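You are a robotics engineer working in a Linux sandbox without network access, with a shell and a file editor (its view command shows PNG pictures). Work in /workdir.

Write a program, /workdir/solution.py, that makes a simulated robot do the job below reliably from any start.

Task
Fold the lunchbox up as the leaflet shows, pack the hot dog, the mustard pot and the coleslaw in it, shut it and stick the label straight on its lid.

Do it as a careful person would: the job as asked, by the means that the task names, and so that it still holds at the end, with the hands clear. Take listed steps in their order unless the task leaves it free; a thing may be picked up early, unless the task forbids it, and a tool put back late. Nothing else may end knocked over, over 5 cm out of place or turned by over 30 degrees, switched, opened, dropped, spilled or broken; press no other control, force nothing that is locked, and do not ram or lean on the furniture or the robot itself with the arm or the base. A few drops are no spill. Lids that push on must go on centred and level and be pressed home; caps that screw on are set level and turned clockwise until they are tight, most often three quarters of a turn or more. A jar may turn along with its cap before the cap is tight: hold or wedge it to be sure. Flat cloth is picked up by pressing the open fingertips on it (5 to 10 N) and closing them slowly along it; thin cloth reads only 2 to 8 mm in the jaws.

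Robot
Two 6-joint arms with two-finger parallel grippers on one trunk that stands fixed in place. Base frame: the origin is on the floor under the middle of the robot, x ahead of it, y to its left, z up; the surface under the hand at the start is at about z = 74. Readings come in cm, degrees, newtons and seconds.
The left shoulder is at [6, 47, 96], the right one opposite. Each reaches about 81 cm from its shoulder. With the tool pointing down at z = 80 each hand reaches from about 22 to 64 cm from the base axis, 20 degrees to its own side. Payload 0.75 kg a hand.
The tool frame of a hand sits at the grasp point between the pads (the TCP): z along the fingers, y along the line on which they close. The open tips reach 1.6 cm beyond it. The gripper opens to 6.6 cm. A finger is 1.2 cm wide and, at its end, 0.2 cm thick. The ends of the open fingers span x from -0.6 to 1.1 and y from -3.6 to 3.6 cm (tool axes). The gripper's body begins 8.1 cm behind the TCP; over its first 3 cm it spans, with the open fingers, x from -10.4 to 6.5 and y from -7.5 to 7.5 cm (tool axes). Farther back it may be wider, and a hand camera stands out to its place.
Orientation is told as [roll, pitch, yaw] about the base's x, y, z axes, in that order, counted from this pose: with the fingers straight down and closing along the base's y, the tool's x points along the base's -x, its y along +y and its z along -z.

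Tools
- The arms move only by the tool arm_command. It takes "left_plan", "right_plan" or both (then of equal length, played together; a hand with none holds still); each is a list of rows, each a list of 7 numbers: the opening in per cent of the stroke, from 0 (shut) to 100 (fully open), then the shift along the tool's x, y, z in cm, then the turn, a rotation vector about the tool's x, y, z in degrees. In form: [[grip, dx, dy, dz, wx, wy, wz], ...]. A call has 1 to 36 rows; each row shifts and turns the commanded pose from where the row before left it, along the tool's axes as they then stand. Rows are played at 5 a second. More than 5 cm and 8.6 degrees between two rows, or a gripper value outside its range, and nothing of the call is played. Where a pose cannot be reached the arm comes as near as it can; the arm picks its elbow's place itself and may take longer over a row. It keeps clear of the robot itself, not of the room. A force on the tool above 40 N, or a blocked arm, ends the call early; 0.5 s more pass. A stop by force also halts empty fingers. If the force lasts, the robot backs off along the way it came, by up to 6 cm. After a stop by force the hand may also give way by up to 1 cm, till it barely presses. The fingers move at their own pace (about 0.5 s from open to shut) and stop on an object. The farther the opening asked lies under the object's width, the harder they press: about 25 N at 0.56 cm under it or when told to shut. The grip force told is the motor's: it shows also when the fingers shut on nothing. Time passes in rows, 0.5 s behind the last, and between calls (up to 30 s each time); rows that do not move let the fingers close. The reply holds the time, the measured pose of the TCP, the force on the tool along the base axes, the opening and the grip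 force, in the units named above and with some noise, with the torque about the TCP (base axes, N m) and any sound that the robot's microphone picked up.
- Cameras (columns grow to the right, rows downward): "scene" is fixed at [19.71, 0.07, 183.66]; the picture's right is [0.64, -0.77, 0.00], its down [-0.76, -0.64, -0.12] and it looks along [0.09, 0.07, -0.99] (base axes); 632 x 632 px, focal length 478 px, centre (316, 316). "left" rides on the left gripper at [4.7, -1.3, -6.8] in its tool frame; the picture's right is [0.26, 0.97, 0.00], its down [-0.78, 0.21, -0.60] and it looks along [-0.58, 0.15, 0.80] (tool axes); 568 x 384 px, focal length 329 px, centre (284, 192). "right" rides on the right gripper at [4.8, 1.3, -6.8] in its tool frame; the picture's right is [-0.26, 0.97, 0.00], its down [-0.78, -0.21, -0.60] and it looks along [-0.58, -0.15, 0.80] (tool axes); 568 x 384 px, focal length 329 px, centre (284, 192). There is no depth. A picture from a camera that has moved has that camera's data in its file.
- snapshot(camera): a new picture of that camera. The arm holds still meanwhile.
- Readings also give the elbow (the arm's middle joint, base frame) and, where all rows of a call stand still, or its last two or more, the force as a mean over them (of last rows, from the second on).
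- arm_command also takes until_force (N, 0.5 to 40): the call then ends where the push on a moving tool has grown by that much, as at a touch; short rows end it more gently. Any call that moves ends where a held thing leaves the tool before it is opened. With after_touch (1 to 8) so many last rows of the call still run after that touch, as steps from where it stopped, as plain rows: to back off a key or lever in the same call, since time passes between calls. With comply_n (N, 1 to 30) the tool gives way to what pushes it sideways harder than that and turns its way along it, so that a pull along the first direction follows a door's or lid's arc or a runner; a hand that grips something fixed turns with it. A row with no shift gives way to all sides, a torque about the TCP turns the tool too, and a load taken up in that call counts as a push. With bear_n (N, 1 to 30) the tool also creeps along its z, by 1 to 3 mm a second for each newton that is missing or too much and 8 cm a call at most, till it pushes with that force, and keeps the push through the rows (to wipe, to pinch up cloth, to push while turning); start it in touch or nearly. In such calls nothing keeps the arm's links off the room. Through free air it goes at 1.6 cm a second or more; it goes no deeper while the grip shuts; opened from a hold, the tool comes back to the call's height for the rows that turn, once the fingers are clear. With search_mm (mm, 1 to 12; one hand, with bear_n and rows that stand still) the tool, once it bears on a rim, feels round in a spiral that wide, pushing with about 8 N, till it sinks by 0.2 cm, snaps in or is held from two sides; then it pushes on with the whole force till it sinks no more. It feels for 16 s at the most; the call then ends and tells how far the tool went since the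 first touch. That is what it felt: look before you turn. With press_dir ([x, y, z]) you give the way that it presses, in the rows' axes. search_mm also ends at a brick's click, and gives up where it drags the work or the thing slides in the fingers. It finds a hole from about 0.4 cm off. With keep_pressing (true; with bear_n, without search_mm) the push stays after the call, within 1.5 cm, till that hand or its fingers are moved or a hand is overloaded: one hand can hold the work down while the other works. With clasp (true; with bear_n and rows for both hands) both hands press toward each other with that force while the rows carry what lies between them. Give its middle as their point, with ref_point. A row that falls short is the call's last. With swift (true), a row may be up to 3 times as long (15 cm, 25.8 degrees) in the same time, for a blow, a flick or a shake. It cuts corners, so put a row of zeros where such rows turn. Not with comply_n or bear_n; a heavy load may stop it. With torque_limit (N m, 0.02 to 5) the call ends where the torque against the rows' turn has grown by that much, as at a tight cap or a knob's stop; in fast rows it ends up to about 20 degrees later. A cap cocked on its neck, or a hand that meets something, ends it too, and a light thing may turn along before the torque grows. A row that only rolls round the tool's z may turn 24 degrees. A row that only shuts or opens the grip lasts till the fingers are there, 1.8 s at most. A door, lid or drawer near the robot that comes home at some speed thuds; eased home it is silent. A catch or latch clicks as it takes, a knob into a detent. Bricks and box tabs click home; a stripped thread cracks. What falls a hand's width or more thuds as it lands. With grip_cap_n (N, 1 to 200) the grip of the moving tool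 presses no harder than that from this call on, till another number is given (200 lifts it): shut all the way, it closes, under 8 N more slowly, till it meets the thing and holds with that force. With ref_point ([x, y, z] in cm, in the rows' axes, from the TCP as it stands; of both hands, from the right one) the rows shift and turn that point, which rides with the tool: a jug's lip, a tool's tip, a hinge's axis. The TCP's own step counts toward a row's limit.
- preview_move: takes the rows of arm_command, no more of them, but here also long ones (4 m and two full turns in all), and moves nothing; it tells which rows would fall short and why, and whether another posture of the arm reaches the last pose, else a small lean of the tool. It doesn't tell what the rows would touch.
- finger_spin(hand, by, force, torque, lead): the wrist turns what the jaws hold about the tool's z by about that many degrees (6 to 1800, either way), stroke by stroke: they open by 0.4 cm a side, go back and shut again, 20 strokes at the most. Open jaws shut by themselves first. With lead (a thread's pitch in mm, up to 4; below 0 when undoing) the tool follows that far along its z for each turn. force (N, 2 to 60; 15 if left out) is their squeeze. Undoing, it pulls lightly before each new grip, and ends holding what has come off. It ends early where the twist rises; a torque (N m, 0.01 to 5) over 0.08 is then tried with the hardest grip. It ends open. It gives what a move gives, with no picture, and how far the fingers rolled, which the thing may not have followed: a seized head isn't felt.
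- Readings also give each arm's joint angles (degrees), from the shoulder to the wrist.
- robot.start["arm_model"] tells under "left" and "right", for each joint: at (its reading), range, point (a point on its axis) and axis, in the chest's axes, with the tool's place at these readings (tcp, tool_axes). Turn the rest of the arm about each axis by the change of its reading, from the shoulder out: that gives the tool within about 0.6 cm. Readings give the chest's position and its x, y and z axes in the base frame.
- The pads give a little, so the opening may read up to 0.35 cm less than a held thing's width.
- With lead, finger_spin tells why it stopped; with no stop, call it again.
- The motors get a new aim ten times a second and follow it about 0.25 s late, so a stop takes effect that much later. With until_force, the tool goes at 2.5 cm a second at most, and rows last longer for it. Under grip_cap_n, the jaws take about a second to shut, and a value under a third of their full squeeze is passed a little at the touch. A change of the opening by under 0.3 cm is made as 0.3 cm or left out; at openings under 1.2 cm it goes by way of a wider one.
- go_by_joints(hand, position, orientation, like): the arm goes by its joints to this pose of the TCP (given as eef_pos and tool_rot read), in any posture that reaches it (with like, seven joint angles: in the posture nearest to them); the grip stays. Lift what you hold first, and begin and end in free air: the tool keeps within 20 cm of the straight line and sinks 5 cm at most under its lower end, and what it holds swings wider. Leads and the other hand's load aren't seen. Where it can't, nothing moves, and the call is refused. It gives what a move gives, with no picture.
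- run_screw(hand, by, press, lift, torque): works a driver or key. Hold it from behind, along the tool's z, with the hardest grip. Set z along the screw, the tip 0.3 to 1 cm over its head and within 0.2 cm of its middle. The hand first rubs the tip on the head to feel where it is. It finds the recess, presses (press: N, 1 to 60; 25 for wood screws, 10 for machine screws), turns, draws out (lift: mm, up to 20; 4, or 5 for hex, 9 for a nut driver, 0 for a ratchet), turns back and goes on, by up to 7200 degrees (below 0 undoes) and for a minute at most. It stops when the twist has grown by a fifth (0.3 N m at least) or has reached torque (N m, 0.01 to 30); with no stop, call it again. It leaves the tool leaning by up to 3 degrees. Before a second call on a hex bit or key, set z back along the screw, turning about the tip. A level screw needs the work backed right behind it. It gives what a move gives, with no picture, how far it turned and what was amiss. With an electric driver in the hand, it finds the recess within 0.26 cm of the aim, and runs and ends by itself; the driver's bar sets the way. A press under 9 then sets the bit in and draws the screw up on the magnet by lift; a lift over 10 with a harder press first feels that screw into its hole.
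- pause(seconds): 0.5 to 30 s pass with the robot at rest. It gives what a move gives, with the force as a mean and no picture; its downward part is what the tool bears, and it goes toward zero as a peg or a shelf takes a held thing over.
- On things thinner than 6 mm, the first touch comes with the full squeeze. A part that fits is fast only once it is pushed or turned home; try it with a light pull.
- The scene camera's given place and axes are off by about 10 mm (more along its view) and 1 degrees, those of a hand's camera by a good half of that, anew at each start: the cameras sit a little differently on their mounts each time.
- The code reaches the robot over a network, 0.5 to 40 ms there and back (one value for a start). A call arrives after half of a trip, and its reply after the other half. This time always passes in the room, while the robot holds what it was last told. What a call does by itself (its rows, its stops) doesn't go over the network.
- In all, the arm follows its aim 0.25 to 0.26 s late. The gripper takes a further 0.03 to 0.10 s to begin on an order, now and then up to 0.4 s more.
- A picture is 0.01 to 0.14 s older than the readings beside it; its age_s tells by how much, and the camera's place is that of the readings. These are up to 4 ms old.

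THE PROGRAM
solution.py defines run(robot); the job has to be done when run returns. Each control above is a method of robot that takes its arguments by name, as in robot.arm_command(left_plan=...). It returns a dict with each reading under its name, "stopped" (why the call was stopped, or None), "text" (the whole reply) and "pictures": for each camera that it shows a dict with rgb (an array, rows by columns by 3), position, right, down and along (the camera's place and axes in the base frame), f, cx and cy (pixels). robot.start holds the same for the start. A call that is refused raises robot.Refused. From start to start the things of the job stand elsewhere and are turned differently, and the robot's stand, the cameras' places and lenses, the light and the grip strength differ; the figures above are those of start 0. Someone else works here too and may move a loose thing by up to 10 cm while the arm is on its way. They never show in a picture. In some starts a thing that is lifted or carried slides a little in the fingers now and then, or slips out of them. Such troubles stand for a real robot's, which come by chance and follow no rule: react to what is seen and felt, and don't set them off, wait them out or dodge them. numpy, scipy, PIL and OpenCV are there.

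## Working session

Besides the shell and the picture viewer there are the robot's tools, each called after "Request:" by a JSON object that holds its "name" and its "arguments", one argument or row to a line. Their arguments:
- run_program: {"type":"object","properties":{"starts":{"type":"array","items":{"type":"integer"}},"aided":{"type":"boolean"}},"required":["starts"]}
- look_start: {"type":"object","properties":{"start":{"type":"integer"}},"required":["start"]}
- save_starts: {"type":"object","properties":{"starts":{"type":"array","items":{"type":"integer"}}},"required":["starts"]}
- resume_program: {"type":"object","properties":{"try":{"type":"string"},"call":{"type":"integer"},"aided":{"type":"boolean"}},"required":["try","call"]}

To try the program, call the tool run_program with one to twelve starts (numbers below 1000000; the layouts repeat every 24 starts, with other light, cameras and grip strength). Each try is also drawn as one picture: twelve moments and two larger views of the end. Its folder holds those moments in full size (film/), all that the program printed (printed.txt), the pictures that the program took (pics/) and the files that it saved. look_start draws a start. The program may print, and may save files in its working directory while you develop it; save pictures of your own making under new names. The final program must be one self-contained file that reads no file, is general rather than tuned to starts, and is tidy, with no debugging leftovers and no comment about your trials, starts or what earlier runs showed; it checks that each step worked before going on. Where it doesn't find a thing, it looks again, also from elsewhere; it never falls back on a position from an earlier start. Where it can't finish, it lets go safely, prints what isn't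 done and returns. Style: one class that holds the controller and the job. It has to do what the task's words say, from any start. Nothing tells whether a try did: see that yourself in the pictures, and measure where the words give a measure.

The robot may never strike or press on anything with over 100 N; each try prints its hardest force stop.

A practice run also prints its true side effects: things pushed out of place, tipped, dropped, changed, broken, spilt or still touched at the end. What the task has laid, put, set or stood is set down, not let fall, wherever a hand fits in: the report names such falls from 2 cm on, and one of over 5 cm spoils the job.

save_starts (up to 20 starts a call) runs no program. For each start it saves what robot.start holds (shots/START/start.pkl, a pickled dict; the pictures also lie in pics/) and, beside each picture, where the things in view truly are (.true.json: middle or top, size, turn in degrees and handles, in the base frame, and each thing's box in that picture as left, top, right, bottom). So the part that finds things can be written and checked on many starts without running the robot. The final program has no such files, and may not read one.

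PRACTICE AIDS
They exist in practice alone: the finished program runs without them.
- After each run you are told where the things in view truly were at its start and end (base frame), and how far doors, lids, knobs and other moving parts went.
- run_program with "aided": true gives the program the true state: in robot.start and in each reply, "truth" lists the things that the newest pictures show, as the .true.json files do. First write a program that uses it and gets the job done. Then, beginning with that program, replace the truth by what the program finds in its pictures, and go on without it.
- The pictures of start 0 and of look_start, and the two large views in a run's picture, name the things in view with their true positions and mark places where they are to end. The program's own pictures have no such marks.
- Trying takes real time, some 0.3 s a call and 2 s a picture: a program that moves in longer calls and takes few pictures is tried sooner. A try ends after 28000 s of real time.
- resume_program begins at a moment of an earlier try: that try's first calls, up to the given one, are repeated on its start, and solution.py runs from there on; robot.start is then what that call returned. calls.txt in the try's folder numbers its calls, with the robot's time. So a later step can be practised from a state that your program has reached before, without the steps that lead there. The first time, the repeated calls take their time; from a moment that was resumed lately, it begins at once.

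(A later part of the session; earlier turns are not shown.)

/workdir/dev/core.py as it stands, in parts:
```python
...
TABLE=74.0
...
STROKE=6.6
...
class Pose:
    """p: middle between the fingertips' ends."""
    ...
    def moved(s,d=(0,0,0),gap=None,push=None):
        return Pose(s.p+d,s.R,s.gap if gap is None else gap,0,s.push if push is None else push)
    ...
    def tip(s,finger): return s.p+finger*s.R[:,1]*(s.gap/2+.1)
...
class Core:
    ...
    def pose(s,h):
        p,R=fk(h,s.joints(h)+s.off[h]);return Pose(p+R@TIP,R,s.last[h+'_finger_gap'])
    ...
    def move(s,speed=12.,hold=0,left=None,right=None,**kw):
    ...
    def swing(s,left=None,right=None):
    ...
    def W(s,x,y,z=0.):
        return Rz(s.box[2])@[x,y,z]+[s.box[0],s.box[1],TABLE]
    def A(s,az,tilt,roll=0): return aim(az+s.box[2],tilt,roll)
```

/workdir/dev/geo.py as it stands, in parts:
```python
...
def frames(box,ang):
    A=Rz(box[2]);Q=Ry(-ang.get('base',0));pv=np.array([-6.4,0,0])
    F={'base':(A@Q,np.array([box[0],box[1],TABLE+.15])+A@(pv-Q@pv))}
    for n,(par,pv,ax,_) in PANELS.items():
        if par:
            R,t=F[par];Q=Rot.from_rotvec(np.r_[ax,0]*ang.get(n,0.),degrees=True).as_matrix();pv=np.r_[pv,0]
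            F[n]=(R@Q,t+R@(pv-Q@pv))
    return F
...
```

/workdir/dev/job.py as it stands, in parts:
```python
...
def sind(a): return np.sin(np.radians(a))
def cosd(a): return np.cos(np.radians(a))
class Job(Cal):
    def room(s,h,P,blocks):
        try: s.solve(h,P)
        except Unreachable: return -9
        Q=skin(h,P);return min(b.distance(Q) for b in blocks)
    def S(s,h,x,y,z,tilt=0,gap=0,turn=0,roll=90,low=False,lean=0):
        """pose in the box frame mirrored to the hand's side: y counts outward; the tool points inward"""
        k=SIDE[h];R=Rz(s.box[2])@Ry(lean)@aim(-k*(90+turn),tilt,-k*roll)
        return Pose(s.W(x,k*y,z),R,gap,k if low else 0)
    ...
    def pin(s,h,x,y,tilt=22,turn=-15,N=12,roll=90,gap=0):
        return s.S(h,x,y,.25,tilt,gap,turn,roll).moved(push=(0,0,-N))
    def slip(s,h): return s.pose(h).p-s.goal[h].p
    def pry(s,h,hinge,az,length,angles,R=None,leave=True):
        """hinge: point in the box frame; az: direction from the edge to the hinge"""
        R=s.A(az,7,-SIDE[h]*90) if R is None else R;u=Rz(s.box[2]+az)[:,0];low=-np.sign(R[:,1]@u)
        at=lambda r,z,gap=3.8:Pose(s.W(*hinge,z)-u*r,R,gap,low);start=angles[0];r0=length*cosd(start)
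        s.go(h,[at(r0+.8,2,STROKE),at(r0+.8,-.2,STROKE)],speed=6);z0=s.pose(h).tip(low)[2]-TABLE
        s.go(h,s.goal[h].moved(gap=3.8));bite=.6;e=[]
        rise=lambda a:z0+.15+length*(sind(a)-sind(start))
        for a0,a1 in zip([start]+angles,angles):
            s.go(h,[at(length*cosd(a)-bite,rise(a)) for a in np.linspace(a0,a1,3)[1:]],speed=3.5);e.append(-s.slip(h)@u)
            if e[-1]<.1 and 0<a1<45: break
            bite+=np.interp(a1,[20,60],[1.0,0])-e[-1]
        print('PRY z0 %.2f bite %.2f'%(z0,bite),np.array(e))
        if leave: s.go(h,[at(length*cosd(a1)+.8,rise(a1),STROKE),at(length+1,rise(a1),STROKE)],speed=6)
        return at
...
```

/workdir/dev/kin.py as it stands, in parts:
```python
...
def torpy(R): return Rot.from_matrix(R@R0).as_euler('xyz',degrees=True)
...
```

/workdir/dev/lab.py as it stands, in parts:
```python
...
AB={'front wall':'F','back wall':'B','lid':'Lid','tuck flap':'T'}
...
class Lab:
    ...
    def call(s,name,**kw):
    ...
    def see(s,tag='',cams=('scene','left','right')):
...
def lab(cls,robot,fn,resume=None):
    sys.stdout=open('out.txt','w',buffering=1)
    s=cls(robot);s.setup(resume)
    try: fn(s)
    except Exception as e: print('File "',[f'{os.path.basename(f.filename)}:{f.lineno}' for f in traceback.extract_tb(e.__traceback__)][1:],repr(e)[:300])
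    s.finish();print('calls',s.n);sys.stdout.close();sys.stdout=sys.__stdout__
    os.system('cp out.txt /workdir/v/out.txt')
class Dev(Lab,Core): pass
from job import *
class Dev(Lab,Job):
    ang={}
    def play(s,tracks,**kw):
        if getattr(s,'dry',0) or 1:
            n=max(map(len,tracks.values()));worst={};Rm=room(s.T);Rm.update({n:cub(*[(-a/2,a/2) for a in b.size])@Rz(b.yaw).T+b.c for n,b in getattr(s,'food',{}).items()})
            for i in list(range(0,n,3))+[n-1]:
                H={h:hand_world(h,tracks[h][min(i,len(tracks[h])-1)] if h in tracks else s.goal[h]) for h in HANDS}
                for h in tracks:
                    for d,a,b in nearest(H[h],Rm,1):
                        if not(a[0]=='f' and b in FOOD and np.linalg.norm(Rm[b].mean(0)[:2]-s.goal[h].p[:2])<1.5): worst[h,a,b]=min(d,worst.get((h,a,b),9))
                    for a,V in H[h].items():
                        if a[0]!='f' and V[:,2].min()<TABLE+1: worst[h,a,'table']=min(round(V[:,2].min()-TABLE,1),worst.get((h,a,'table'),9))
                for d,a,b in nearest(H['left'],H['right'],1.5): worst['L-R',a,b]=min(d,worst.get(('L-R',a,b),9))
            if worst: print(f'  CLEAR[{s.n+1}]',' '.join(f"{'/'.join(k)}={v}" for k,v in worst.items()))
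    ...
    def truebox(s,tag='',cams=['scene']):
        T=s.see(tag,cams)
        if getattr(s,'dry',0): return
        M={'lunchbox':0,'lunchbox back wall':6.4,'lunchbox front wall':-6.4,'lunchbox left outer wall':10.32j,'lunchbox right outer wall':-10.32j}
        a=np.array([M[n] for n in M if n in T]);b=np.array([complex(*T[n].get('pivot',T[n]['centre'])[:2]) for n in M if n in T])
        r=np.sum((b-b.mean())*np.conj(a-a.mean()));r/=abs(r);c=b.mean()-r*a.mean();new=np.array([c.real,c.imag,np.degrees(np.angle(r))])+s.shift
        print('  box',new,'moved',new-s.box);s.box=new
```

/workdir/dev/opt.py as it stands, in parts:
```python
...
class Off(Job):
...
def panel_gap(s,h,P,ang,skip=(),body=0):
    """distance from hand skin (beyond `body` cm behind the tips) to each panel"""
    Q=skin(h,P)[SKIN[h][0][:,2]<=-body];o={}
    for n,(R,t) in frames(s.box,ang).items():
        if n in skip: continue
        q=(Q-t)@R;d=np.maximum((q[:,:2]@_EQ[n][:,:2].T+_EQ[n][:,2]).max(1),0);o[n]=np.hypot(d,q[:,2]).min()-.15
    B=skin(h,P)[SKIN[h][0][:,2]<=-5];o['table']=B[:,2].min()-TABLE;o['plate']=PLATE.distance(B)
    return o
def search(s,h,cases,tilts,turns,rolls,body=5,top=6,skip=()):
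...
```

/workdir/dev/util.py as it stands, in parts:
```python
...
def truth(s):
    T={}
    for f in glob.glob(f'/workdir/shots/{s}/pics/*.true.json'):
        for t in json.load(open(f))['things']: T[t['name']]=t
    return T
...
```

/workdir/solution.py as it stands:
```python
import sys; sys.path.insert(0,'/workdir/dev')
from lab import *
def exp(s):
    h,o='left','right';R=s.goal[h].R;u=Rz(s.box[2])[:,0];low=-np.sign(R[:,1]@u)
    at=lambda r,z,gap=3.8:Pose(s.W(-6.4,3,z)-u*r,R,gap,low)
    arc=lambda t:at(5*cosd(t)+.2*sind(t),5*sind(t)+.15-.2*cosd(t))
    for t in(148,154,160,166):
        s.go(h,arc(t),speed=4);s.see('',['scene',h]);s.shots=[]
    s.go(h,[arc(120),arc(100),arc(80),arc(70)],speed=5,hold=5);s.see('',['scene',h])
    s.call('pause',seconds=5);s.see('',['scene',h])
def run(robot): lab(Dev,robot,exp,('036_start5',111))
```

```bash
cd /workdir; for r in 029 031 032 033 034 035 036; do echo "== $r"; tail -n +4 runs/${r}_start5/solution.py; done 2>/dev/null | cut -c1-260; grep -h "SEE\|box\|PRY" runs/036_start5/out.txt
```

```text
== 029
    h,o='left','right';P=s.pin(o,20,5,28)
    ok=s.pry(h,(20,9.2),-90,5.35,40);s.truebox();s.shots.pop()
    assert getattr(s,'dry',0) or s.T['lunchbox left lid wing']['now']>10
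    Q=s.pin(o,-3,9,45,turn=-10,N=15)
    def arc(t):
        f=lambda *v:np.interp(t,[0,30,60,90,115,140],v);r=f(12.5,9.5,7,5.7,5.5,5)
        return s.S(h,6.4+r*cosd(t)+.3*sind(t),f(12.8,9,8,3,0,0),r*sind(t)+.2,f(46,60,68,62,55,45),turn=f(15,25,45,55,55,55),roll=f(0,0,-20,0,0,0))
    s.swing(left=s.S(h,20,17,4,46,turn=15,roll=0),right=up(P,2))
    s.move(left=[s.S(h,19.7,15.7,.3,46,turn=15,roll=0)],right=[up(Q,2),up(Q,0),Q]);s.go(h,arc(0),speed=4);s.see('0',[h])
    for T in((10,20,30),(40,50,60),(70,80,90),(100,110,118)):
        s.go(h,[arc(t) for t in T],speed=5);s.truebox(str(T[-1]))
        assert getattr(s,'dry',0) or s.T['lunchbox back wall']['now']>15
    Q2=s.pin(o,-3,16,45,turn=-10,N=15)
    s.go(o,[up(Q,.6),up(Q2,.6),Q2],speed=8);s.truebox('hop')
    s.go(h,[arc(t) for t in(128,138)],speed=5);s.truebox('138')
def run(robot): lab(Dev,robot,exp,('028_start5',57))
== 031
    h,o='left','right'
    def wing(t,b,d=1.3,gap=0,low=0):
        R,p=frames(s.box,{'B':t,'lW':b})['lW'];return Pose(R@[20+.21*d,9.2+d,-.25*low]+p,R@aim(-102,90,90),gap,-low)
    s.go(h,wing(143,0),speed=6);s.call('pause',seconds=12);s.see('hold',['scene'])
    s.go(h,[wing(t,-8) for t in range(130,99,-10)],speed=10)
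    s.box+=[4,0,4];s.move(left=wing(100,-8),right=s.pin(o,-3,16,45,turn=-10,N=6),speed=4)
    s.go(h,[wing(t,-8) for t in (90,80,70)],speed=10)
    s.go(h,[wing(70,0,gap=5),wing(70,0,8,5)],speed=6);s.truebox('free',['scene',o])
    R=s.A(0,6,90);Q=s.pin(o,-2,8,40,turn=0,N=15)
    s.swing(left=Pose(s.W(-6,22,12),R,6.6),right=up(s.goal[o],1.5))
    s.move(left=Pose(s.W(-10.3,6,3),R,6.6),right=[up(Q,1.5),up(Q,0),Q])
    s.pry(h,(-6.4,6),0,6.3,0,22,R);s.see('p1',['scene']);s.shots.pop()
    s.pry(h,(-6.4,6),0,6.3,5,48,R);s.see('p2',['scene'])
    assert getattr(s,'dry',0) or s.T['lunchbox front wall']['now']>10
    at=s.pry(h,(-6.4,6),0,6.3,18,90,R,False)
    arc=lambda t:at(4.4*cosd(t)+.2*sind(t),4.4*sind(t)+.15-.2*cosd(t))
    s.go(h,arc(105),speed=4);s.see('105',['scene'])
    Q2=s.pin(o,-2,18,30,turn=0,N=15);s.go(o,[up(Q,.6),up(Q2,.6),Q2],speed=8)
    s.go(h,[arc(120),arc(132),arc(142)],speed=4);s.call('pause',seconds=12);s.see('140',['scene',o])
    s.go(h,[arc(120),arc(100),at(3,4.4),at(3,8)],speed=5);s.truebox('free',['scene',o])
def run(robot): lab(Dev,robot,exp,('030_start5',80))
== 032
    h,o='left','right'
    R=s.A(0,7,90);Q=s.goal[o];s.truebox();s.shots.pop()
    s.pry(h,(-6.4,6),0,6.3,0,22,R);s.see('p1',['scene']);s.shots.pop()
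    s.pry(h,(-6.4,6),0,6.3,5,48,R);s.see('p2',['scene'])
    assert getattr(s,'dry',0) or s.T['lunchbox front wall']['now']>10
    at=s.pry(h,(-6.4,6),0,6.3,18,90,R,False)
    arc=lambda t:at(4.4*cosd(t)+.2*sind(t),4.4*sind(t)+.15-.2*cosd(t))
    s.go(h,arc(105),speed=4);s.see('105',['scene'])
    Q2=s.pin(o,-2,18,30,turn=0,N=15);s.go(o,[up(Q,.6),up(Q2,.6),Q2],speed=8)
    s.go(h,[arc(120),arc(132),arc(142)],speed=4);s.call('pause',seconds=12);s.see('140',['scene',o])
    s.go(h,[arc(120),arc(100),at(3,4.4),at(3,8)],speed=5);s.truebox('free',['scene',o])
def run(robot): lab(Dev,robot,exp,('031_start5',92))
== 033
    h,o='left','right';R=s.A(0,7,90);s.truebox();s.shots.pop()
    u=Rz(s.box[2])[:,0];low=-np.sign(R[:,1]@u);hinge=(-6.4,6)
    at=lambda r,z,gap=3.6:Pose(s.W(*hinge,z)-u*r,R,gap,low)
    def Z(tag):
        T=s.see(tag,[h]);im=s.shots.pop();s.shots.append(cv2.resize(im[170:300,280:440],None,fx=2.5,fy=2.5,interpolation=cv2.INTER_CUBIC));print('   tip',(s.pose(h).tip(low)-s.W(0,0))@Rz(s.box[2]),T.get('lunchbox front wall',{}).get('now'))
    s.go(h,[at(7.1,2,STROKE),at(7.1,-.15,STROKE)],speed=6);Z('land')
    s.go(h,s.goal[h].moved(gap=3.6));Z('closed')
    for z in(.1,.3,.6,1.0,1.5,2.2):
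        s.go(h,at(np.sqrt(6.3**2-z*z)-.8,z),speed=2);Z(str(z))
def run(robot): lab(Dev,robot,exp,('031_start5',92))
== 034
    h,o='left','right'
    R=s.A(0,7,-90);Q=s.pin(o,-2,5.5,42,turn=0,N=22)
    s.swing(left=Pose(s.W(-9,22,12),R,6.6),right=up(s.goal[o],1.5))
    s.move(left=Pose(s.W(-10.3,3,3),R,6.6),right=[up(Q,1.5),up(Q,0),Q]);s.truebox();s.shots.pop()
    s.pry(h,(-6.4,3),0,6.3,[0,7,16,28,42],R);s.truebox('p1')
    assert getattr(s,'dry',0) or s.T['lunchbox front wall']['now']>10
    at=s.pry(h,(-6.4,3),0,6.3,[16,30,45,60,75,90],R,False)
    arc=lambda t:at(4.6*cosd(t)+.2*sind(t),4.6*sind(t)+.15-.2*cosd(t))
    s.go(h,arc(105),speed=4);s.see('105',['scene'])
    Q2=s.pin(o,-2,18,30,turn=0,N=15);s.go(o,[up(Q,.6),up(Q2,.6),Q2],speed=8)
    s.go(h,[arc(120),arc(132),arc(142)],speed=4);s.call('pause',seconds=12);s.see('140',['scene'])
    s.go(h,[arc(120),arc(100),at(3,4.4),at(3,8)],speed=5);s.truebox('free')
def run(robot): lab(Dev,robot,exp,('031_start5',89))
== 035
    h,o='left','right'
    R=s.A(0,7,-90);Q=s.pin(o,-2,5.5,42,turn=0,N=22)
    s.pry(h,(-6.4,3),0,6.3,[0,1,6,11,16,22,30,42],R);s.truebox('p1')
    assert getattr(s,'dry',0) or s.T['lunchbox front wall']['now']>10
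    at=s.pry(h,(-6.4,3),0,6.3,[16,30,45,60,75,90],R,False)
    arc=lambda t:at(4.6*cosd(t)+.2*sind(t),4.6*sind(t)+.15-.2*cosd(t))
    s.go(h,arc(105),speed=4);s.see('105',['scene'])
    Q2=s.pin(o,-2,18,30,turn=0,N=15);s.go(o,[up(Q,.6),up(Q2,.6),Q2],speed=8)
    s.go(h,[arc(120),arc(132),arc(142)],speed=4);s.call('pause',seconds=12);s.see('140',['scene'])
    s.go(h,[arc(120),arc(100),at(3,4.4),at(3,8)],speed=5);s.truebox('free')
def run(robot): lab(Dev,robot,exp,('034_start5',92))
== 036
    h,o='left','right'
    s.go(h,s.wing(80,-8),speed=10);s.truebox();s.shots.pop();Q=s.pin(o,-8.5,0,16,turn=-45,roll=110,N=18)
    s.go(o,up(s.goal[o],3));s.swing(right=up(Q,3));s.go(o,[up(Q,0),Q])
    s.go(h,[s.wing(80,-4,base=t) for t in(10,20,30,40,50)],speed=8);s.see('tipped',['scene',o])
    s.go(h,[s.wing(80,-4,base=t) for t in(35,20,0)]+[s.wing(70,-4)],speed=10)
    s.go(h,[s.wing(70,0,gap=5),s.wing(70,0,8,5)],speed=6)
    R=s.A(0,7,-90);Q1=s.pin(o,1.3,6.5,35,turn=5,roll=100,N=22)
    s.swing(left=Pose(s.W(-9,22,12),R,6.6),right=up(s.goal[o],3));s.truebox('rest')
    s.swing(right=up(Q1,3));s.move(left=Pose(s.W(-10.3,3,5),R,6.6),right=[up(Q1,0),Q1])
    assert getattr(s,'dry',0) or s.T['lunchbox front wall']['now']>10
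    at=s.pry(h,(-6.4,3),0,6.3,[16,30,45,60],R,False);s.see('60',['scene'])
    arc=lambda t:at(5*cosd(t)+.2*sind(t),5*sind(t)+.15-.2*cosd(t))
    s.go(h,[arc(75),arc(90),arc(105)],speed=4);s.truebox('105')
    s.go(h,[arc(120),arc(132),arc(142)],speed=4);s.see('140',['scene',h])
def run(robot): lab(Dev,robot,exp,('031_start5',85))
  (front~1)  SEE[87] : 41.2 6.8 74.2 y-1 t0 B=82.1 lW=-7
  box [41.16  7.02 -1.05] moved [ 0.32 -0.12 -0.96]
  SEE[93] tipped: 39.0 6.9 78.9 y-1 t47 F=47.1 B=81.6 lO=2 lW=-3.8 rO=2
  SEE[97] rest: 41.0 6.7 74.1 y-1 t0 F=10.2 B=68.3
  box [40.93  6.93 -1.22] moved [-0.23 -0.09 -0.18]
PRY z0 0.15 bite -0.38 [0.22 1.03 0.83 1.03]
  SEE[106] 60: 41.9 6.3 74.1 y2 t0 F=45.6 B=59.1
  SEE[108] 105: 41.9 6.3 74.1 y2 t0 F=89.2 B=59.1
  box [41.85  6.53  1.72] moved [ 0.92 -0.4   2.94]
  SEE[111] 140: 41.9 6.3 74.1 y2 t0 F=136 B=59.1 lFE=-2.8 rFE=-2.8
```

```bash
cd /workdir; cat > /tmp/a.py <<'E'
import sys; sys.path.insert(0,'/workdir/dev')
from opt import *
st=pickle.loads(pickle.load(open('/workdir/runs/020_start5/states.pkl','rb'))[48]);print(st['box'],{h:(st['goal'][h].p,torpy(st['goal'][h].R)) for h in HANDS})
for n in range(24):
    T=truth(n)
    if 'label' in T:
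        F=room(T)['feeder'];k=F[:,1].argmax();print(n,T['label']['centre'][:2],T['label']['yaw']+90,F[k,:2].round(),end=' | ')
print()
for by in(6,10):
  s=Off([41,by,0]);print('by',by)
  up_=dict(F=88,B=88)
  for h in HANDS:
    print(h,'central pin');search(s,h,[((0,3,.3,0),dict(up_,lFE=90,lBE=90,rFE=90,rBE=90))],range(15,46,5),range(-40,41,10),range(-170,180,20),top=5)
    print(h,'B nudge');search(s,h,[((13,12.5,12,0),dict(B=58)),((6.3,12.5,13.5,0),dict(B=92))],range(45,86,10),range(-30,41,10),(90,60,120,0,-90),top=5,skip=('lW','rW'))
  print('B press');search(s,'right',[((3.8,6,4.3,0),dict(B=125,F=25)),((2.3,6,2.9,0),dict(B=148,F=25))],range(15,56,10),range(-40,41,10),range(-170,180,20),top=8)
E
python3 /tmp/a.py
```

```text
[30.19  6.57 -0.13] {'left': (array([30., 19., 78.]), array([-8.68, -4.98, -4.62])), 'right': (array([30., -5., 78.]), array([ 8.68, -4.98,  4.62]))}
0 [28.7, -30.3] 29.0 [ 33. -21.] | 1 [41.7, -33.7] 11.0 [ 49. -26.] | 2 [34.7, -28.6] -36.0 [ 36. -22.] | 3 [34.1, -27.2] 7.0 [ 42. -20.] | 4 [43.4, -35.1] 0.0 [ 40. -29.] | 5 [31.0, -33.8] -21.0 [ 30. -27.] | 6 [33.7, -33.0] -8.0 [ 31. -27.] | 7 [45.8, -31.7] 24.0 [ 51. -23.] | 8 [33.4, -28.8] -32.0 [ 34. -22.] | 9 [29.4, -25.2] -4.0 [ 27. -19.] | 10 [42.4, -34.1] 6.0 [ 50. -27.] | 11 [39.1, -30.0] -26.0 [ 39. -23.] | 12 [45.4, -36.0] 36.0 [ 49. -26.] | 13 [33.5, -29.1] 24.0 [ 39. -20.] | 14 [43.5, -25.8] 5.0 [ 51. -19.] | 15 [27.6, -27.0] -13.0 [ 26. -20.] | 16 [35.9, -30.5] -33.0 [ 36. -24.] | 17 [43.9, -35.9] 36.0 [ 47. -26.] | 18 [24.2, -28.7] -1.0 [ 21. -23.] | 19 [42.9, -35.5] 29.0 [ 47. -26.] | 20 [36.8, -27.8] 24.0 [ 42. -19.] | 21 [35.1, -35.0] 16.0 [ 42. -27.] | 22 [33.1, -30.3] -22.0 [ 32. -24.] | 23 [38.6, -28.7] 19.0 [ 45. -20.] | 
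by 6
left central pin
(1.8, 'Lid') (15, -40, -130); (1.6, 'F') (15, -30, -110); (1.3, 'lFE') (15, -40, -150); (1.3, 'F') (15, -20, -90); (1.3, 'F') (15, -40, -110); 
left B nudge
(7.3, 'table') (75, 10, 90); (7.3, 'table') (75, 10, -90); (7.3, 'table') (75, 0, 90); (7.3, 'table') (75, 0, -90); (7.3, 'Lid') (65, 0, 0); 
right central pin
(1.8, 'Lid') (15, -40, -130); (1.6, 'F') (15, -30, -110); (1.3, 'rFE') (15, -40, -150); (1.3, 'F') (15, -20, -90); (1.3, 'F') (15, -40, -110); 
right B nudge
(7.3, 'table') (75, 10, 90); (7.3, 'table') (75, 10, -90); (7.3, 'table') (75, 0, 90); (7.3, 'table') (75, 0, -90); (7.3, 'Lid') (65, 0, 0); 
B press
(2.1, 'rW') (45, 30, -110); (2.0, 'rW') (45, 30, 110); (2.0, 'rW') (45, 30, 50); (2.0, 'Lid') (25, 40, -110); (2.0, 'Lid') (25, 30, 130); (1.9, 'rW') (35, 30, 150); (1.9, 'rW') (35, 30, 130); (1.9, 'Lid') (35, 30, -110); 
by 10
left central pin
(1.8, 'Lid') (15, -40, -130); (1.6, 'F') (15, -30, -110); (1.3, 'lFE') (15, -40, -150); (1.3, 'F') (15, -20, -90); (1.3, 'F') (15, -40, -110); 
left B nudge
(7.3, 'table') (75, 10, 90); (7.3, 'table') (75, 10, -90); (7.3, 'table') (75, 0, 90); (7.3, 'table') (75, 0, -90); (7.3, 'Lid') (65, 0, 0); 
right central pin
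(1.8, 'Lid') (15, -40, -130); (1.6, 'F') (15, -30, -110); (1.3, 'rFE') (15, -40, -150); (1.3, 'F') (15, -20, -90); (1.3, 'F') (15, -40, -110); 
right B nudge
(7.3, 'table') (75, 10, 90); (7.3, 'table') (75, 10, -90); (7.3, 'table') (75, 0, 90); (7.3, 'table') (75, 0, -90); (7.3, 'Lid') (65, 0, 0); 
B press
(1.5, 'rW') (45, 20, -110); (1.2, 'rW') (35, 20, 130); (1.1, 'rW') (55, 20, 50); (1.1, 'rW') (45, 20, 150); (1.1, 'rW') (45, 20, 110); (1.1, 'rW') (35, 20, 110); (1.1, 'rW') (35, 20, -110); (1.1, 'rBE') (55, 20, -110); 
```

```bash
cd /workdir; cp dev/job.py dev/job_old.py; python3 - <<'E'
s=open('dev/job.py').read()
s=s[:s.index("    def pry(s")]+'''    def pin_down(s,h,P,over=9):
        s.swing(**{h:up(P,over)});s.go(h,[up(P,1),up(P,0),P])
    def hop(s,h,P,over=1.5):
        s.go(h,[up(s.goal[h],0),up(s.goal[h],over),up(P,over),up(P,0),P])
    def middle_pin(s,h): return s.pin(h,0,2.5,22,-35,22,-110)
    def pry(s,h,hinge,az,length,R,a0,a1,N,leave=True):
        u=Rz(s.box[2]+az)[:,0];low=-np.sign(R[:,1]@u)
        at=lambda r,z,gap=3.8,N=0:Pose(s.W(*hinge,z)-u*r,R,gap,low,u*N);r0=length*cosd(a0);z0=max(-.2,length*sind(a0)-1.5)
        s.go(h,[at(r0+.8,z0+3,STROKE),at(r0+.8,z0+1,STROKE),at(r0+.8,z0,STROKE)],speed=8);z1=max(z0,s.pose(h).tip(low)[2]-TABLE+.15)
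        way=[s.goal[h].moved(gap=3.8)]*3+[at(length*cosd(a)-.2,z1+length*(sind(a)-sind(a0)),N=N*np.interp(a,[20,60],[1,.2])) for a in np.linspace(a0,a1,6)]
        s.go(h,way,speed=5);s.see('pried',['scene',h])
        if leave: s.go(h,s.goal[h].moved(-u*2.2+[0,0,.5],STROKE,(0,0,0)),speed=8,hold=1)
        return at
    def wing(s,t,b,d=1.3,gap=0,low=0,base=0):
        R,p=frames(s.box,{'B':t,'lW':b,'base':base})['lW'];return Pose(R@[20+.21*d,9.2+d,-.25*low]+p,R@aim(-102,90,90),gap,-low)
    def take_wing(s):
        h,o='left','right';R=s.A(-90,7,-90)
        s.move(left=up(s.goal[h],4),right=up(s.goal[o],4));s.swing(left=Pose(s.W(20,13,5),R,STROKE));s.pin_down(o,s.pin(o,20,5,28,N=20),3)
        for go in range(3):
            s.pry(h,(20,9.2),-90,5.35,R,s.ang['lW'],45+s.ang['lW']*.8,7);s.survey()
            if s.ang['lW']>14 or s.dry: break
        under=lambda y,z:Pose(s.W(21,y,z),s.wing(0,40).R,4,-1)
        s.go(h,up(s.goal[h],2));s.swing(left=under(16.5,4))
        s.go(h,[under(15.5,.15),under(13.2,.15),s.wing(0,40,3.8,4,1),s.wing(0,40,1.3,3,1),s.wing(0,40,1.3,1.3,1),s.wing(0,40)],speed=5,hold=2)
    def raise_back(s,to):
        h,o='left','right';w=lambda t:s.wing(t,np.interp(t,[0,50,110],[40,15,0]));pin=lambda N:s.pin(o,-3,9,45,-10,N)
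        s.hop(o,pin(15));s.go(h,[w(t) for t in range(10,91,10)],speed=10)
        b0=s.box.copy();ways={h:[],o:[]}
        for t in np.linspace(0,1,6):
            s.box=b0+(np.array(to)-b0)*t;ways[h].append(w(90));ways[o].append(pin(6))
        s.move(**ways,speed=6);s.go(h,s.wing(80,-4));s.survey()
    def crease_front(s):
        h,o='left','right'
        s.go(o,up(s.goal[o],3));s.pin_down(o,s.pin(o,-8.5,0,16,-45,18,110),3)
        s.go(h,[s.wing(80,-4,base=t) for t in(10,20,30,40,52)],speed=8,hold=5);s.see('tipped',['scene'])
        s.go(h,s.wing(80,-4,base=28));G=s.goal[o]
        s.go(o,[up(G,0),up(G,5).moved([0,-3,0])]);s.go(h,[s.wing(80,-4,base=t) for t in(14,0)],speed=10);s.survey()
    def set_back(s):
        h,o='left','right';press=lambda t,y=6,off=.4:s.S(o,6.4+5*cosd(t)+off*sind(t),y,.15+5*sind(t)-off*cosd(t),45,0,25,110)
        s.pin_down(o,s.pin(o,-3,9,45,-10,15),5)
        s.go(h,[s.wing(t,-4) for t in(90,100,110,120)],speed=10);G=s.goal[o]
        s.go(o,[up(G,0),up(G,1.5),s.S(o,-3,19,4,45,turn=-10)])
        s.move(left=[s.wing(130,-4)],right=[press(130,19,3),press(130,6,3),press(132)]);s.see('caught',['scene'])
        s.go(h,[s.wing(130,0,gap=5),s.wing(130,0,9,5)],speed=8)
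        s.go(o,[press(140).moved(push=(0,0,-8)),press(149).moved(push=(-3,0,-13))],speed=3);s.see('pressed',['scene'])
        s.call('pause',seconds=9);s.see('held',['scene'])
        s.go(o,[press(135),press(120),press(105),press(100,12),press(100,21)],speed=8);s.survey()
def up(P,z,gap=None): return P.moved([0,0,z],gap,(0,0,0))
'''
open('dev/job.py','w').write(s)
s=open('dev/lab.py').read()
s=s.replace("class Dev(Lab,Job):\n    ang={}\n","""class Dev(Lab,Job):
    dry=False
    def survey(s,cams=('scene','left','right')):
        n=len(s.shots);s.truebox('survey',cams);s.shots=s.shots[:n+1]
        s.ang={v:s.T.get('lunchbox '+k,{'now':0.})['now'] for k,v in AB.items()}
""")
open('dev/lab.py','w').write(s)
E
cat > solution.py <<'E'
import sys; sys.path.insert(0,'/workdir/dev')
from lab import *
def exp(s):
    s.survey();s.take_wing();s.shots=[];s.raise_back([41,7,0]);s.crease_front();s.shots=[];s.set_back()
def run(robot): lab(Dev,robot,exp,('020_start5',48))
E
python3 dev/dry.py 5
```

```text
dry ok, 78 s, calls 100
```

Request:
{"name": "resume_program", "arguments": {
  "try": "020_start5",
  "call": 48,
  "aided": true
}}

```text
start 5: the program ran to its end; ended at 185 s after 60 calls; force stops 0; side effects: none; picture: runs/065_start5/film.png
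truly, at the start (base frame, cm): lunchbox middle [28.4, 3.4, 74.1], turned -85.0 degrees; hot dog middle [28.0, 33.9, 75.8], turned -180.0 degrees; lunchbox inside top [28.8, 3.4, 74.3], turned -85.0 degrees; mustard pot middle [44.0, 47.1, 75.3], turned 131.0 degrees; coleslaw middle [42.8, 35.3, 75.7], turned 57.0 degrees; label middle [31.0, -33.8, 81.5], turned -111.0 degrees; lunchbox right outer wall middle [29.6, -10.1, 74.1], turned to 0.0 degrees (shut 90.0, open 0.0); lunchbox front wall middle [18.9, 2.6, 74.1], turned to 0.0 degrees (shut 90.0, open 0.0); lunchbox back wall middle [37.9, 4.2, 74.1], turned to -0.0 degrees (shut 90.0, open 0.0); lunchbox right wall top middle [29.9, -13.5, 74.1], turned to 0.0 degrees (shut 90.0, open 0.0); lunchbox right front ear middle [20.1, -10.2, 74.1], turned to -0.0 degrees (shut 90.0, open 0.0); lunchbox right back ear middle [38.9, -8.6, 74.1], turned to 0.0 degrees (shut 90.0, open 0.0); lunchbox left inner wall middle [26.6, 23.7, 74.1], turned to 0.0 degrees (shut 90.0, open 0.0); lunchbox right inner wall middle [30.2, -16.9, 74.1], turned to 0.0 degrees (shut 90.0, open 0.0); lunchbox left back ear middle [36.7, 17.0, 74.1], turned to 0.0 degrees (shut 90.0, open 0.0); lunchbox left wall top middle [26.9, 20.3, 74.1], turned to 0.0 degrees (shut 90.0, open 0.0)
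truly, at the end (base frame, cm): lunchbox middle [30.4, 8.3, 74.1], turned -113.0 degrees; hot dog middle [30.2, 44.8, 75.8], turned -180.0 degrees; lunchbox inside top [30.8, 8.1, 74.3], turned -113.0 degrees; mustard pot middle [44.0, 47.1, 75.3], turned 131.0 degrees; coleslaw middle [52.2, 44.5, 75.7], turned 58.0 degrees; label middle [31.0, -33.8, 81.5], turned -111.0 degrees; lunchbox right lid wing middle [36.5, -6.9, 85.7], turned to 1.5 degrees (shut 90.0, open 0.0); lunchbox left inner wall middle [38.4, 27.0, 74.2], turned to -0.0 degrees (shut 90.0, open 0.0); lunchbox left wall top middle [37.1, 23.9, 74.2], turned to 0.1 degrees (shut 90.0, open 0.0); lunchbox left outer wall middle [35.7, 20.7, 74.2], turned to 0.0 degrees (shut 90.0, open 0.0); lunchbox right back ear middle [32.4, -6.6, 76.9], turned to 0.2 degrees (shut 90.0, open 0.0); lunchbox left back ear middle [42.5, 17.1, 76.9], turned to 0.2 degrees (shut 90.0, open 0.0); lunchbox left lid wing middle [45.2, 14.4, 85.9], turned to 13.2 degrees (shut 90.0, open 0.0); lunchbox left front ear middle [27.0, 23.7, 75.2], turned to 0.0 degrees (shut 90.0, open 0.0); label feeder middle [33.5, -34.7, 77.7], turned -111.0 degrees; lunchbox lid middle [41.1, 3.7, 85.6], turned to 1.1 degrees (shut 90.0, open 0.0)
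truly, parts that move: lunchbox right outer wall turns from 90 (shut) to 0 (open) degrees: 0 at the start, 0 to 2 on the way, 0 at the end; lunchbox front wall turns from 90 (shut) to 0 (open) degrees: 0 at the start, 0 to 47.4 on the way, 21.9 at the end; lunchbox back wall turns from 90 (shut) to 0 (open) degrees: -0 at the start, -0.1 to 127.6 on the way, 72.4 at the end; lunchbox right wall top turns from 90 (shut) to 0 (open) degrees: 0 at the start, 0 to 0.1 on the way, 0.1 at the end; lunchbox right front ear turns from 90 (shut) to 0 (open) degrees: -0 at the start, -0 to 0.7 on the way, 0.6 at the end; lunchbox right back ear turns from 90 (shut) to 0 (open) degrees: 0 at the start, 0 to 0.2 on the way, 0.2 at the end; lunchbox left inner wall turns from 90 (shut) to 0 (open) degrees: 0 at the start, 0 to 0 on the way, -0 at the end; lunchbox right inner wall turns from 90 (shut) to 0 (open) degrees: 0 at the start, 0 to 0 on the way, 0 at the end
```

```bash
cd /workdir; cat v/out.txt
```

```text
  (back~0)  (front~0)  SEE[51] survey: 30.2 6.3 74.2 y0 t0 
  box [30.19  6.57 -0.13] moved [0. 0. 0.]
[52] 88.2 L(-0.1 12.4 8.1) e(1 0 1) F(-1 2 -7) g0.0 R(-0.2 -11.4 8.0) e(-1 1 0) F(-1 -1 -6) g0.0
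[53] 90.5 L(20.0 13.1 4.9) e(-0 1 -1) F(-14 7 1) g6.6
[54] 92.9 R(19.9 -5.1 3.2) e(-1 -1 -1) F(-16 -15 3) g0.0
[55] 94.6 R(20.2 -5.0 0.3) e(2 0 0) F(-10 -10 22) g0.0
[56] 96.2 L(19.9 11.9 0.3) e(-1 -0 1) F(4 -1 10) g6.6
[57] 98.9 L(20.0 10.3 4.5) e(0 -5 5) F(-3 3 -5) g3.8
  SEE[59] pried: 30.3 6.3 74.2 y0 t0 lW=9.6
[60] 100.2 L(20.0 13.0 4.6) e(0 0 0) F(16 -8 -4) g6.6
  SEE[63] survey: 30.3 6.3 74.2 y0 t0 lW=9.6
  box [30.23  6.58 -0.09] moved [0.04 0.01 0.04]
[64] 101.8 L(19.8 11.9 0.3) e(-2 -0 1) F(-2 1 10) g6.6
[65] 104.6 L(20.1 10.5 3.7) e(1 2 0) F(-9 8 -2) g3.9
  SEE[67] pried: 30.4 6.4 74.2 y-1 t0 lW=56
[68] 105.8 L(20.0 12.5 4.2) e(0 1 1) F(15 -10 -4) g6.6
  SEE[71] survey: 30.4 6.4 74.2 y-1 t0 lW=24.6
  box [30.35  6.64 -0.41] moved [ 0.13  0.06 -0.32]
[72] 106.7 L(20.0 12.7 6.3) e(2 2 2) F(-2 2 -6) g6.6
[73] 114.5 L(20.6 15.2 5.3) e(-2 1 -2) F(2 -1 2) g4.0
[74] 115.2 L(20.7 15.3 5.4) e(-3 1 -2) F(-0 -1 3) g4.0
[75] 119.2 L(20.7 10.9 1.2) e(4 7 2) F(5 4 7) g0.2
[76] 123.5 R(-3.0 -8.7 0.4) e(0 3 1) F(-3 -5 22) g0.0
[77] 129.5 L(7.1 11.0 14.4) e(8 5 4) F(10 4 -5) g0.2
[78] 132.5 L(6.7 10.9 14.2) e(4 4 2) F(-9 4 8) g0.2 R(-3.8 -8.4 0.4) e(-8 6 1) F(-14 -8 16) g0.0
[79] 133.7 L(9.1 10.7 13.8) e(2 2 0) F(-11 2 4) g0.2
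  SEE[82] survey: 39.2 7.0 74.1 y-5 t0 B=70.4 Lid=8.4
  box [39.15  7.26 -5.3 ] moved [-1.85  0.26 -5.3 ]
[83] 134.8 R(-0.2 -9.4 3.1) e(0 -0 -1) F(8 7 -8) g0.0
[84] 140.2 R(-8.7 0.0 3.2) e(-2 0 -1) F(-8 -17 2) g0.0
[85] 141.9 R(-8.6 -0.0 0.3) e(-1 -0 0) F(0 2 24) g0.0
[86] 146.4 L(-7.1 11.1 20.7) e(7 6 1) F(11 10 -5) g0.2
  SEE[87] tipped: 37.1 7.1 78.9 y-5 t48 F=47.4 B=79.2 Lid=5.6 lO=2 lW=-3.1 rO=2
[88] 148.2 L(1.1 11.2 19.4) e(4 7 -0) F(-7 7 3) g0.2
[89] 150.2 R(-8.3 -3.0 5.1) e(-0 0 -1) F(6 16 -5) g0.0
[90] 151.9 L(8.9 10.5 13.9) e(0 0 1) F(-11 1 6) g0.2
  SEE[93] survey: 37.9 6.5 74.3 y-8 t1 F=21.9 B=72.4 Lid=6.6 lW=-1.6
  box [37.83  6.73 -7.59] moved [-1.32 -0.53 -2.29]
[94] 157.8 R(-3.0 -8.9 5.2) e(-0 1 -1) F(7 9 -8) g0.0
[95] 159.6 R(-2.8 -8.8 0.3) e(2 2 1) F(-4 -6 19) g0.0
[96] 162.5 L(0.3 11.2 13.0) e(7 7 7) F(10 7 -1) g0.2
  CLEAR[97] right/rail/feeder=0.9
[97] 164.9 R(-3.1 -18.8 4.1) e(-1 2 1) F(6 6 -8) g0.0
[98] 168.3 L(-2.4 10.4 11.2) e(0 -1 3) F(3 1 6) g0.2 R(3.5 -5.7 4.8) e(1 3 6) F(11 9 -3) g0.0
  (front~21)  SEE[99] caught: 37.8 5.5 74.1 y-10 t0 B=128 Lid=4
[100] 170.1 L(-3.6 18.1 12.1) e(-1 -1 1) F(9 -1 -9) g5.0
[101] 171.4 R(1.2 -6.8 0.6) e(-11 -8 -24) F(3 2 3) g0.0
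  SEE[102] pressed: 30.7 8.0 74.1 y-21 t0 B=75.9 Lid=1.7 lW=13.2
  SEE[104] held: 30.4 8.2 74.1 y-23 t0 B=72.4 lW=13.2
[105] 184.6 R(5.9 -21.0 5.2) e(-0 0 1) F(11 5 -8) g0.0
  (back~66)  (front~22)  SEE[108] survey: 30.4 8.3 74.1 y-23 t0 lW=13.2
  box [ 30.35   8.56 -22.68] moved [ -7.48   1.83 -15.1 ]
calls 108
```

```bash
cd /workdir; python3 - <<'E'
s=open('dev/job.py').read()
a=s.index("    def raise_back");b=s.index("def up(P")
s=s[:a]+'''    def raise_back(s,to):
        h,o='left','right';w=lambda t:s.wing(t,np.interp(t,[0,50,90],[40,15,0]));pin=lambda N:s.pin(o,-3,9,45,-10,N)
        s.hop(o,pin(15));s.go(h,[w(t) for t in range(10,91,10)]+[s.wing(t,0) for t in(75,60,50)],speed=12)
        b0=s.box.copy();ways={h:[],o:[]}
        for t in np.linspace(0,1,6):
            s.box=b0+(np.array(to)-b0)*t;ways[h].append(s.wing(50,0));ways[o].append(pin(10))
        s.move(**ways,speed=6);s.survey()
    def set_back(s):
        h,o='left','right';press=lambda t,y=6,off=.4:s.S(o,6.4+5*cosd(t)+off*sind(t),y,.15+5*sind(t)-off*cosd(t),45,0,25,110)
        G=s.goal[o];s.move(left=[s.wing(t,-3) for t in range(60,131,10)],right=G.moved(push=(0,0,-16)),speed=12)
        s.go(o,[up(G,0),up(G,1),s.S(o,-3,19,2.5,45,turn=-10)])
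        s.move(left=[s.wing(140,-3)],right=[press(140,19,3),press(140,6,3),press(140)]);s.see('caught',['scene'])
        s.move(left=s.wing(149,-3),right=press(149).moved(push=(0,0,-10)),speed=3);s.see('pressed',['scene'])
        s.call('pause',seconds=9);s.see('held',['scene'])
        s.go(o,[press(149,6,3),press(140,19,3),s.S(o,-3,21,4,45,turn=-10)]);s.go(h,[s.wing(t,-3) for t in range(140,79,-10)]);s.survey()
    def crease_front(s):
        h,o='left','right';P=s.pin(o,-8.5,0,16,-45,18,110)
        s.swing(right=up(P,6).moved([0,-10,0]));s.go(o,[up(P,1),up(P,0),P])
        s.go(h,[s.wing(80,-3,base=t) for t in(10,20,30,40,52)],speed=8,hold=5);s.see('tipped',['scene'])
        s.go(h,s.wing(80,-3,base=28))
        s.go(o,[up(P,0),up(P,5).moved([0,-3,0])]);s.go(h,[s.wing(80,-3,base=t) for t in(14,0)]+[s.wing(80,0,gap=5),s.wing(80,0,9,5)],speed=8);s.survey()
    def set_front(s):
        h,o='left','right';R=lambda tilt:s.A(0,tilt,-90)
        s.go(h,s.goal[h].moved([-12,3,0]));s.go(o,up(s.goal[o],3).moved([0,-7,0]));P=s.pin(o,1.3,6.5,35,-15,24,-120)
        s.swing(left=Pose(s.W(-10,18,10),R(10),STROKE),right=up(P,8).moved([-5,-3,0]))
        s.move(left=Pose(s.W(-10,3,6),R(10),STROKE),right=[up(P,1),up(P,0),P])
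        s.pry(h,(-6.4,3),0,6.3,R(10),s.ang['F'],60,6,False);u=Rz(s.box[2])[:,0];low=-np.sign(R(0)[:,1]@u)
        arc=lambda t,N=0:Pose(s.W(-6.4-5*cosd(t)-.2*sind(t),3,5*sind(t)+.15-.2*cosd(t)),R(np.interp(t,[75,140],[10,25])),3.8,low,N*(u*sind(t)+[0,0,cosd(t)]))
        s.go(h,[arc(t,4) for t in(75,90,105,120,135)]+[arc(149,12)],speed=5);s.see('pressed',['scene'])
        s.call('pause',seconds=9);s.see('held',['scene'])
        s.go(h,[arc(130),arc(110),arc(95),arc(75),up(arc(75),4)],speed=6);s.survey()
'''+s[b:]
open('dev/job.py','w').write(s)
E
cat > solution.py <<'E'
import sys; sys.path.insert(0,'/workdir/dev')
from lab import *
def exp(s):
    s.raise_back([41,7,0]);s.set_back();s.crease_front();s.set_front()
def run(robot): lab(Dev,robot,exp,('065_start5',75))
E
python3 dev/dry.py 5; cat > /tmp/a.py <<'E'
import sys; sys.path.insert(0,'/workdir/dev')
from opt import *
s=Off([41,7,0])
print(sorted((round(v,1),k) for k,v in panel_gap(s,'right',s.pin('right',1.3,6.5,35,-15,24,-120),dict(B=85,F=149),body=1).items())[:4])
search(s,'right',[((1.5,6.5,.3,0),dict(B=85,F=f)) for f in (90,120,149)],range(15,46,10),range(-40,41,10),range(-170,180,20),top=8,body=3,skip=('base',))
E
python3 /tmp/a.py
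```

```text
  CLEAR[87] left/rail/table=0.6
  CLEAR[91] right/rail/feeder=0.5
File " ['solution.py:4', 'job.py:128', 'core.py:96', 'core.py:46'] Unreachable('right limit [37.3  -2.5  82.25] [  49.83   28.99  101.69   38.75   22.45 -181.59]')
calls 107

[(np.float64(-0.1), 'F'), (np.float64(0.2), 'rFE'), (np.float64(0.3), 'base'), (np.float64(0.7), 'rW')]
(0.3, 'rBE') (35, 0, -90); (0.3, 'Lid') (15, 20, -150); (0.2, 'rW') (35, 10, -170); (0.2, 'rW') (35, 0, -170); (0.2, 'rW') (25, 20, -70); (0.2, 'rW') (25, 0, -90); (0.2, 'rW') (25, -30, -50); (0.2, 'rW') (15, 20, 10); 
```

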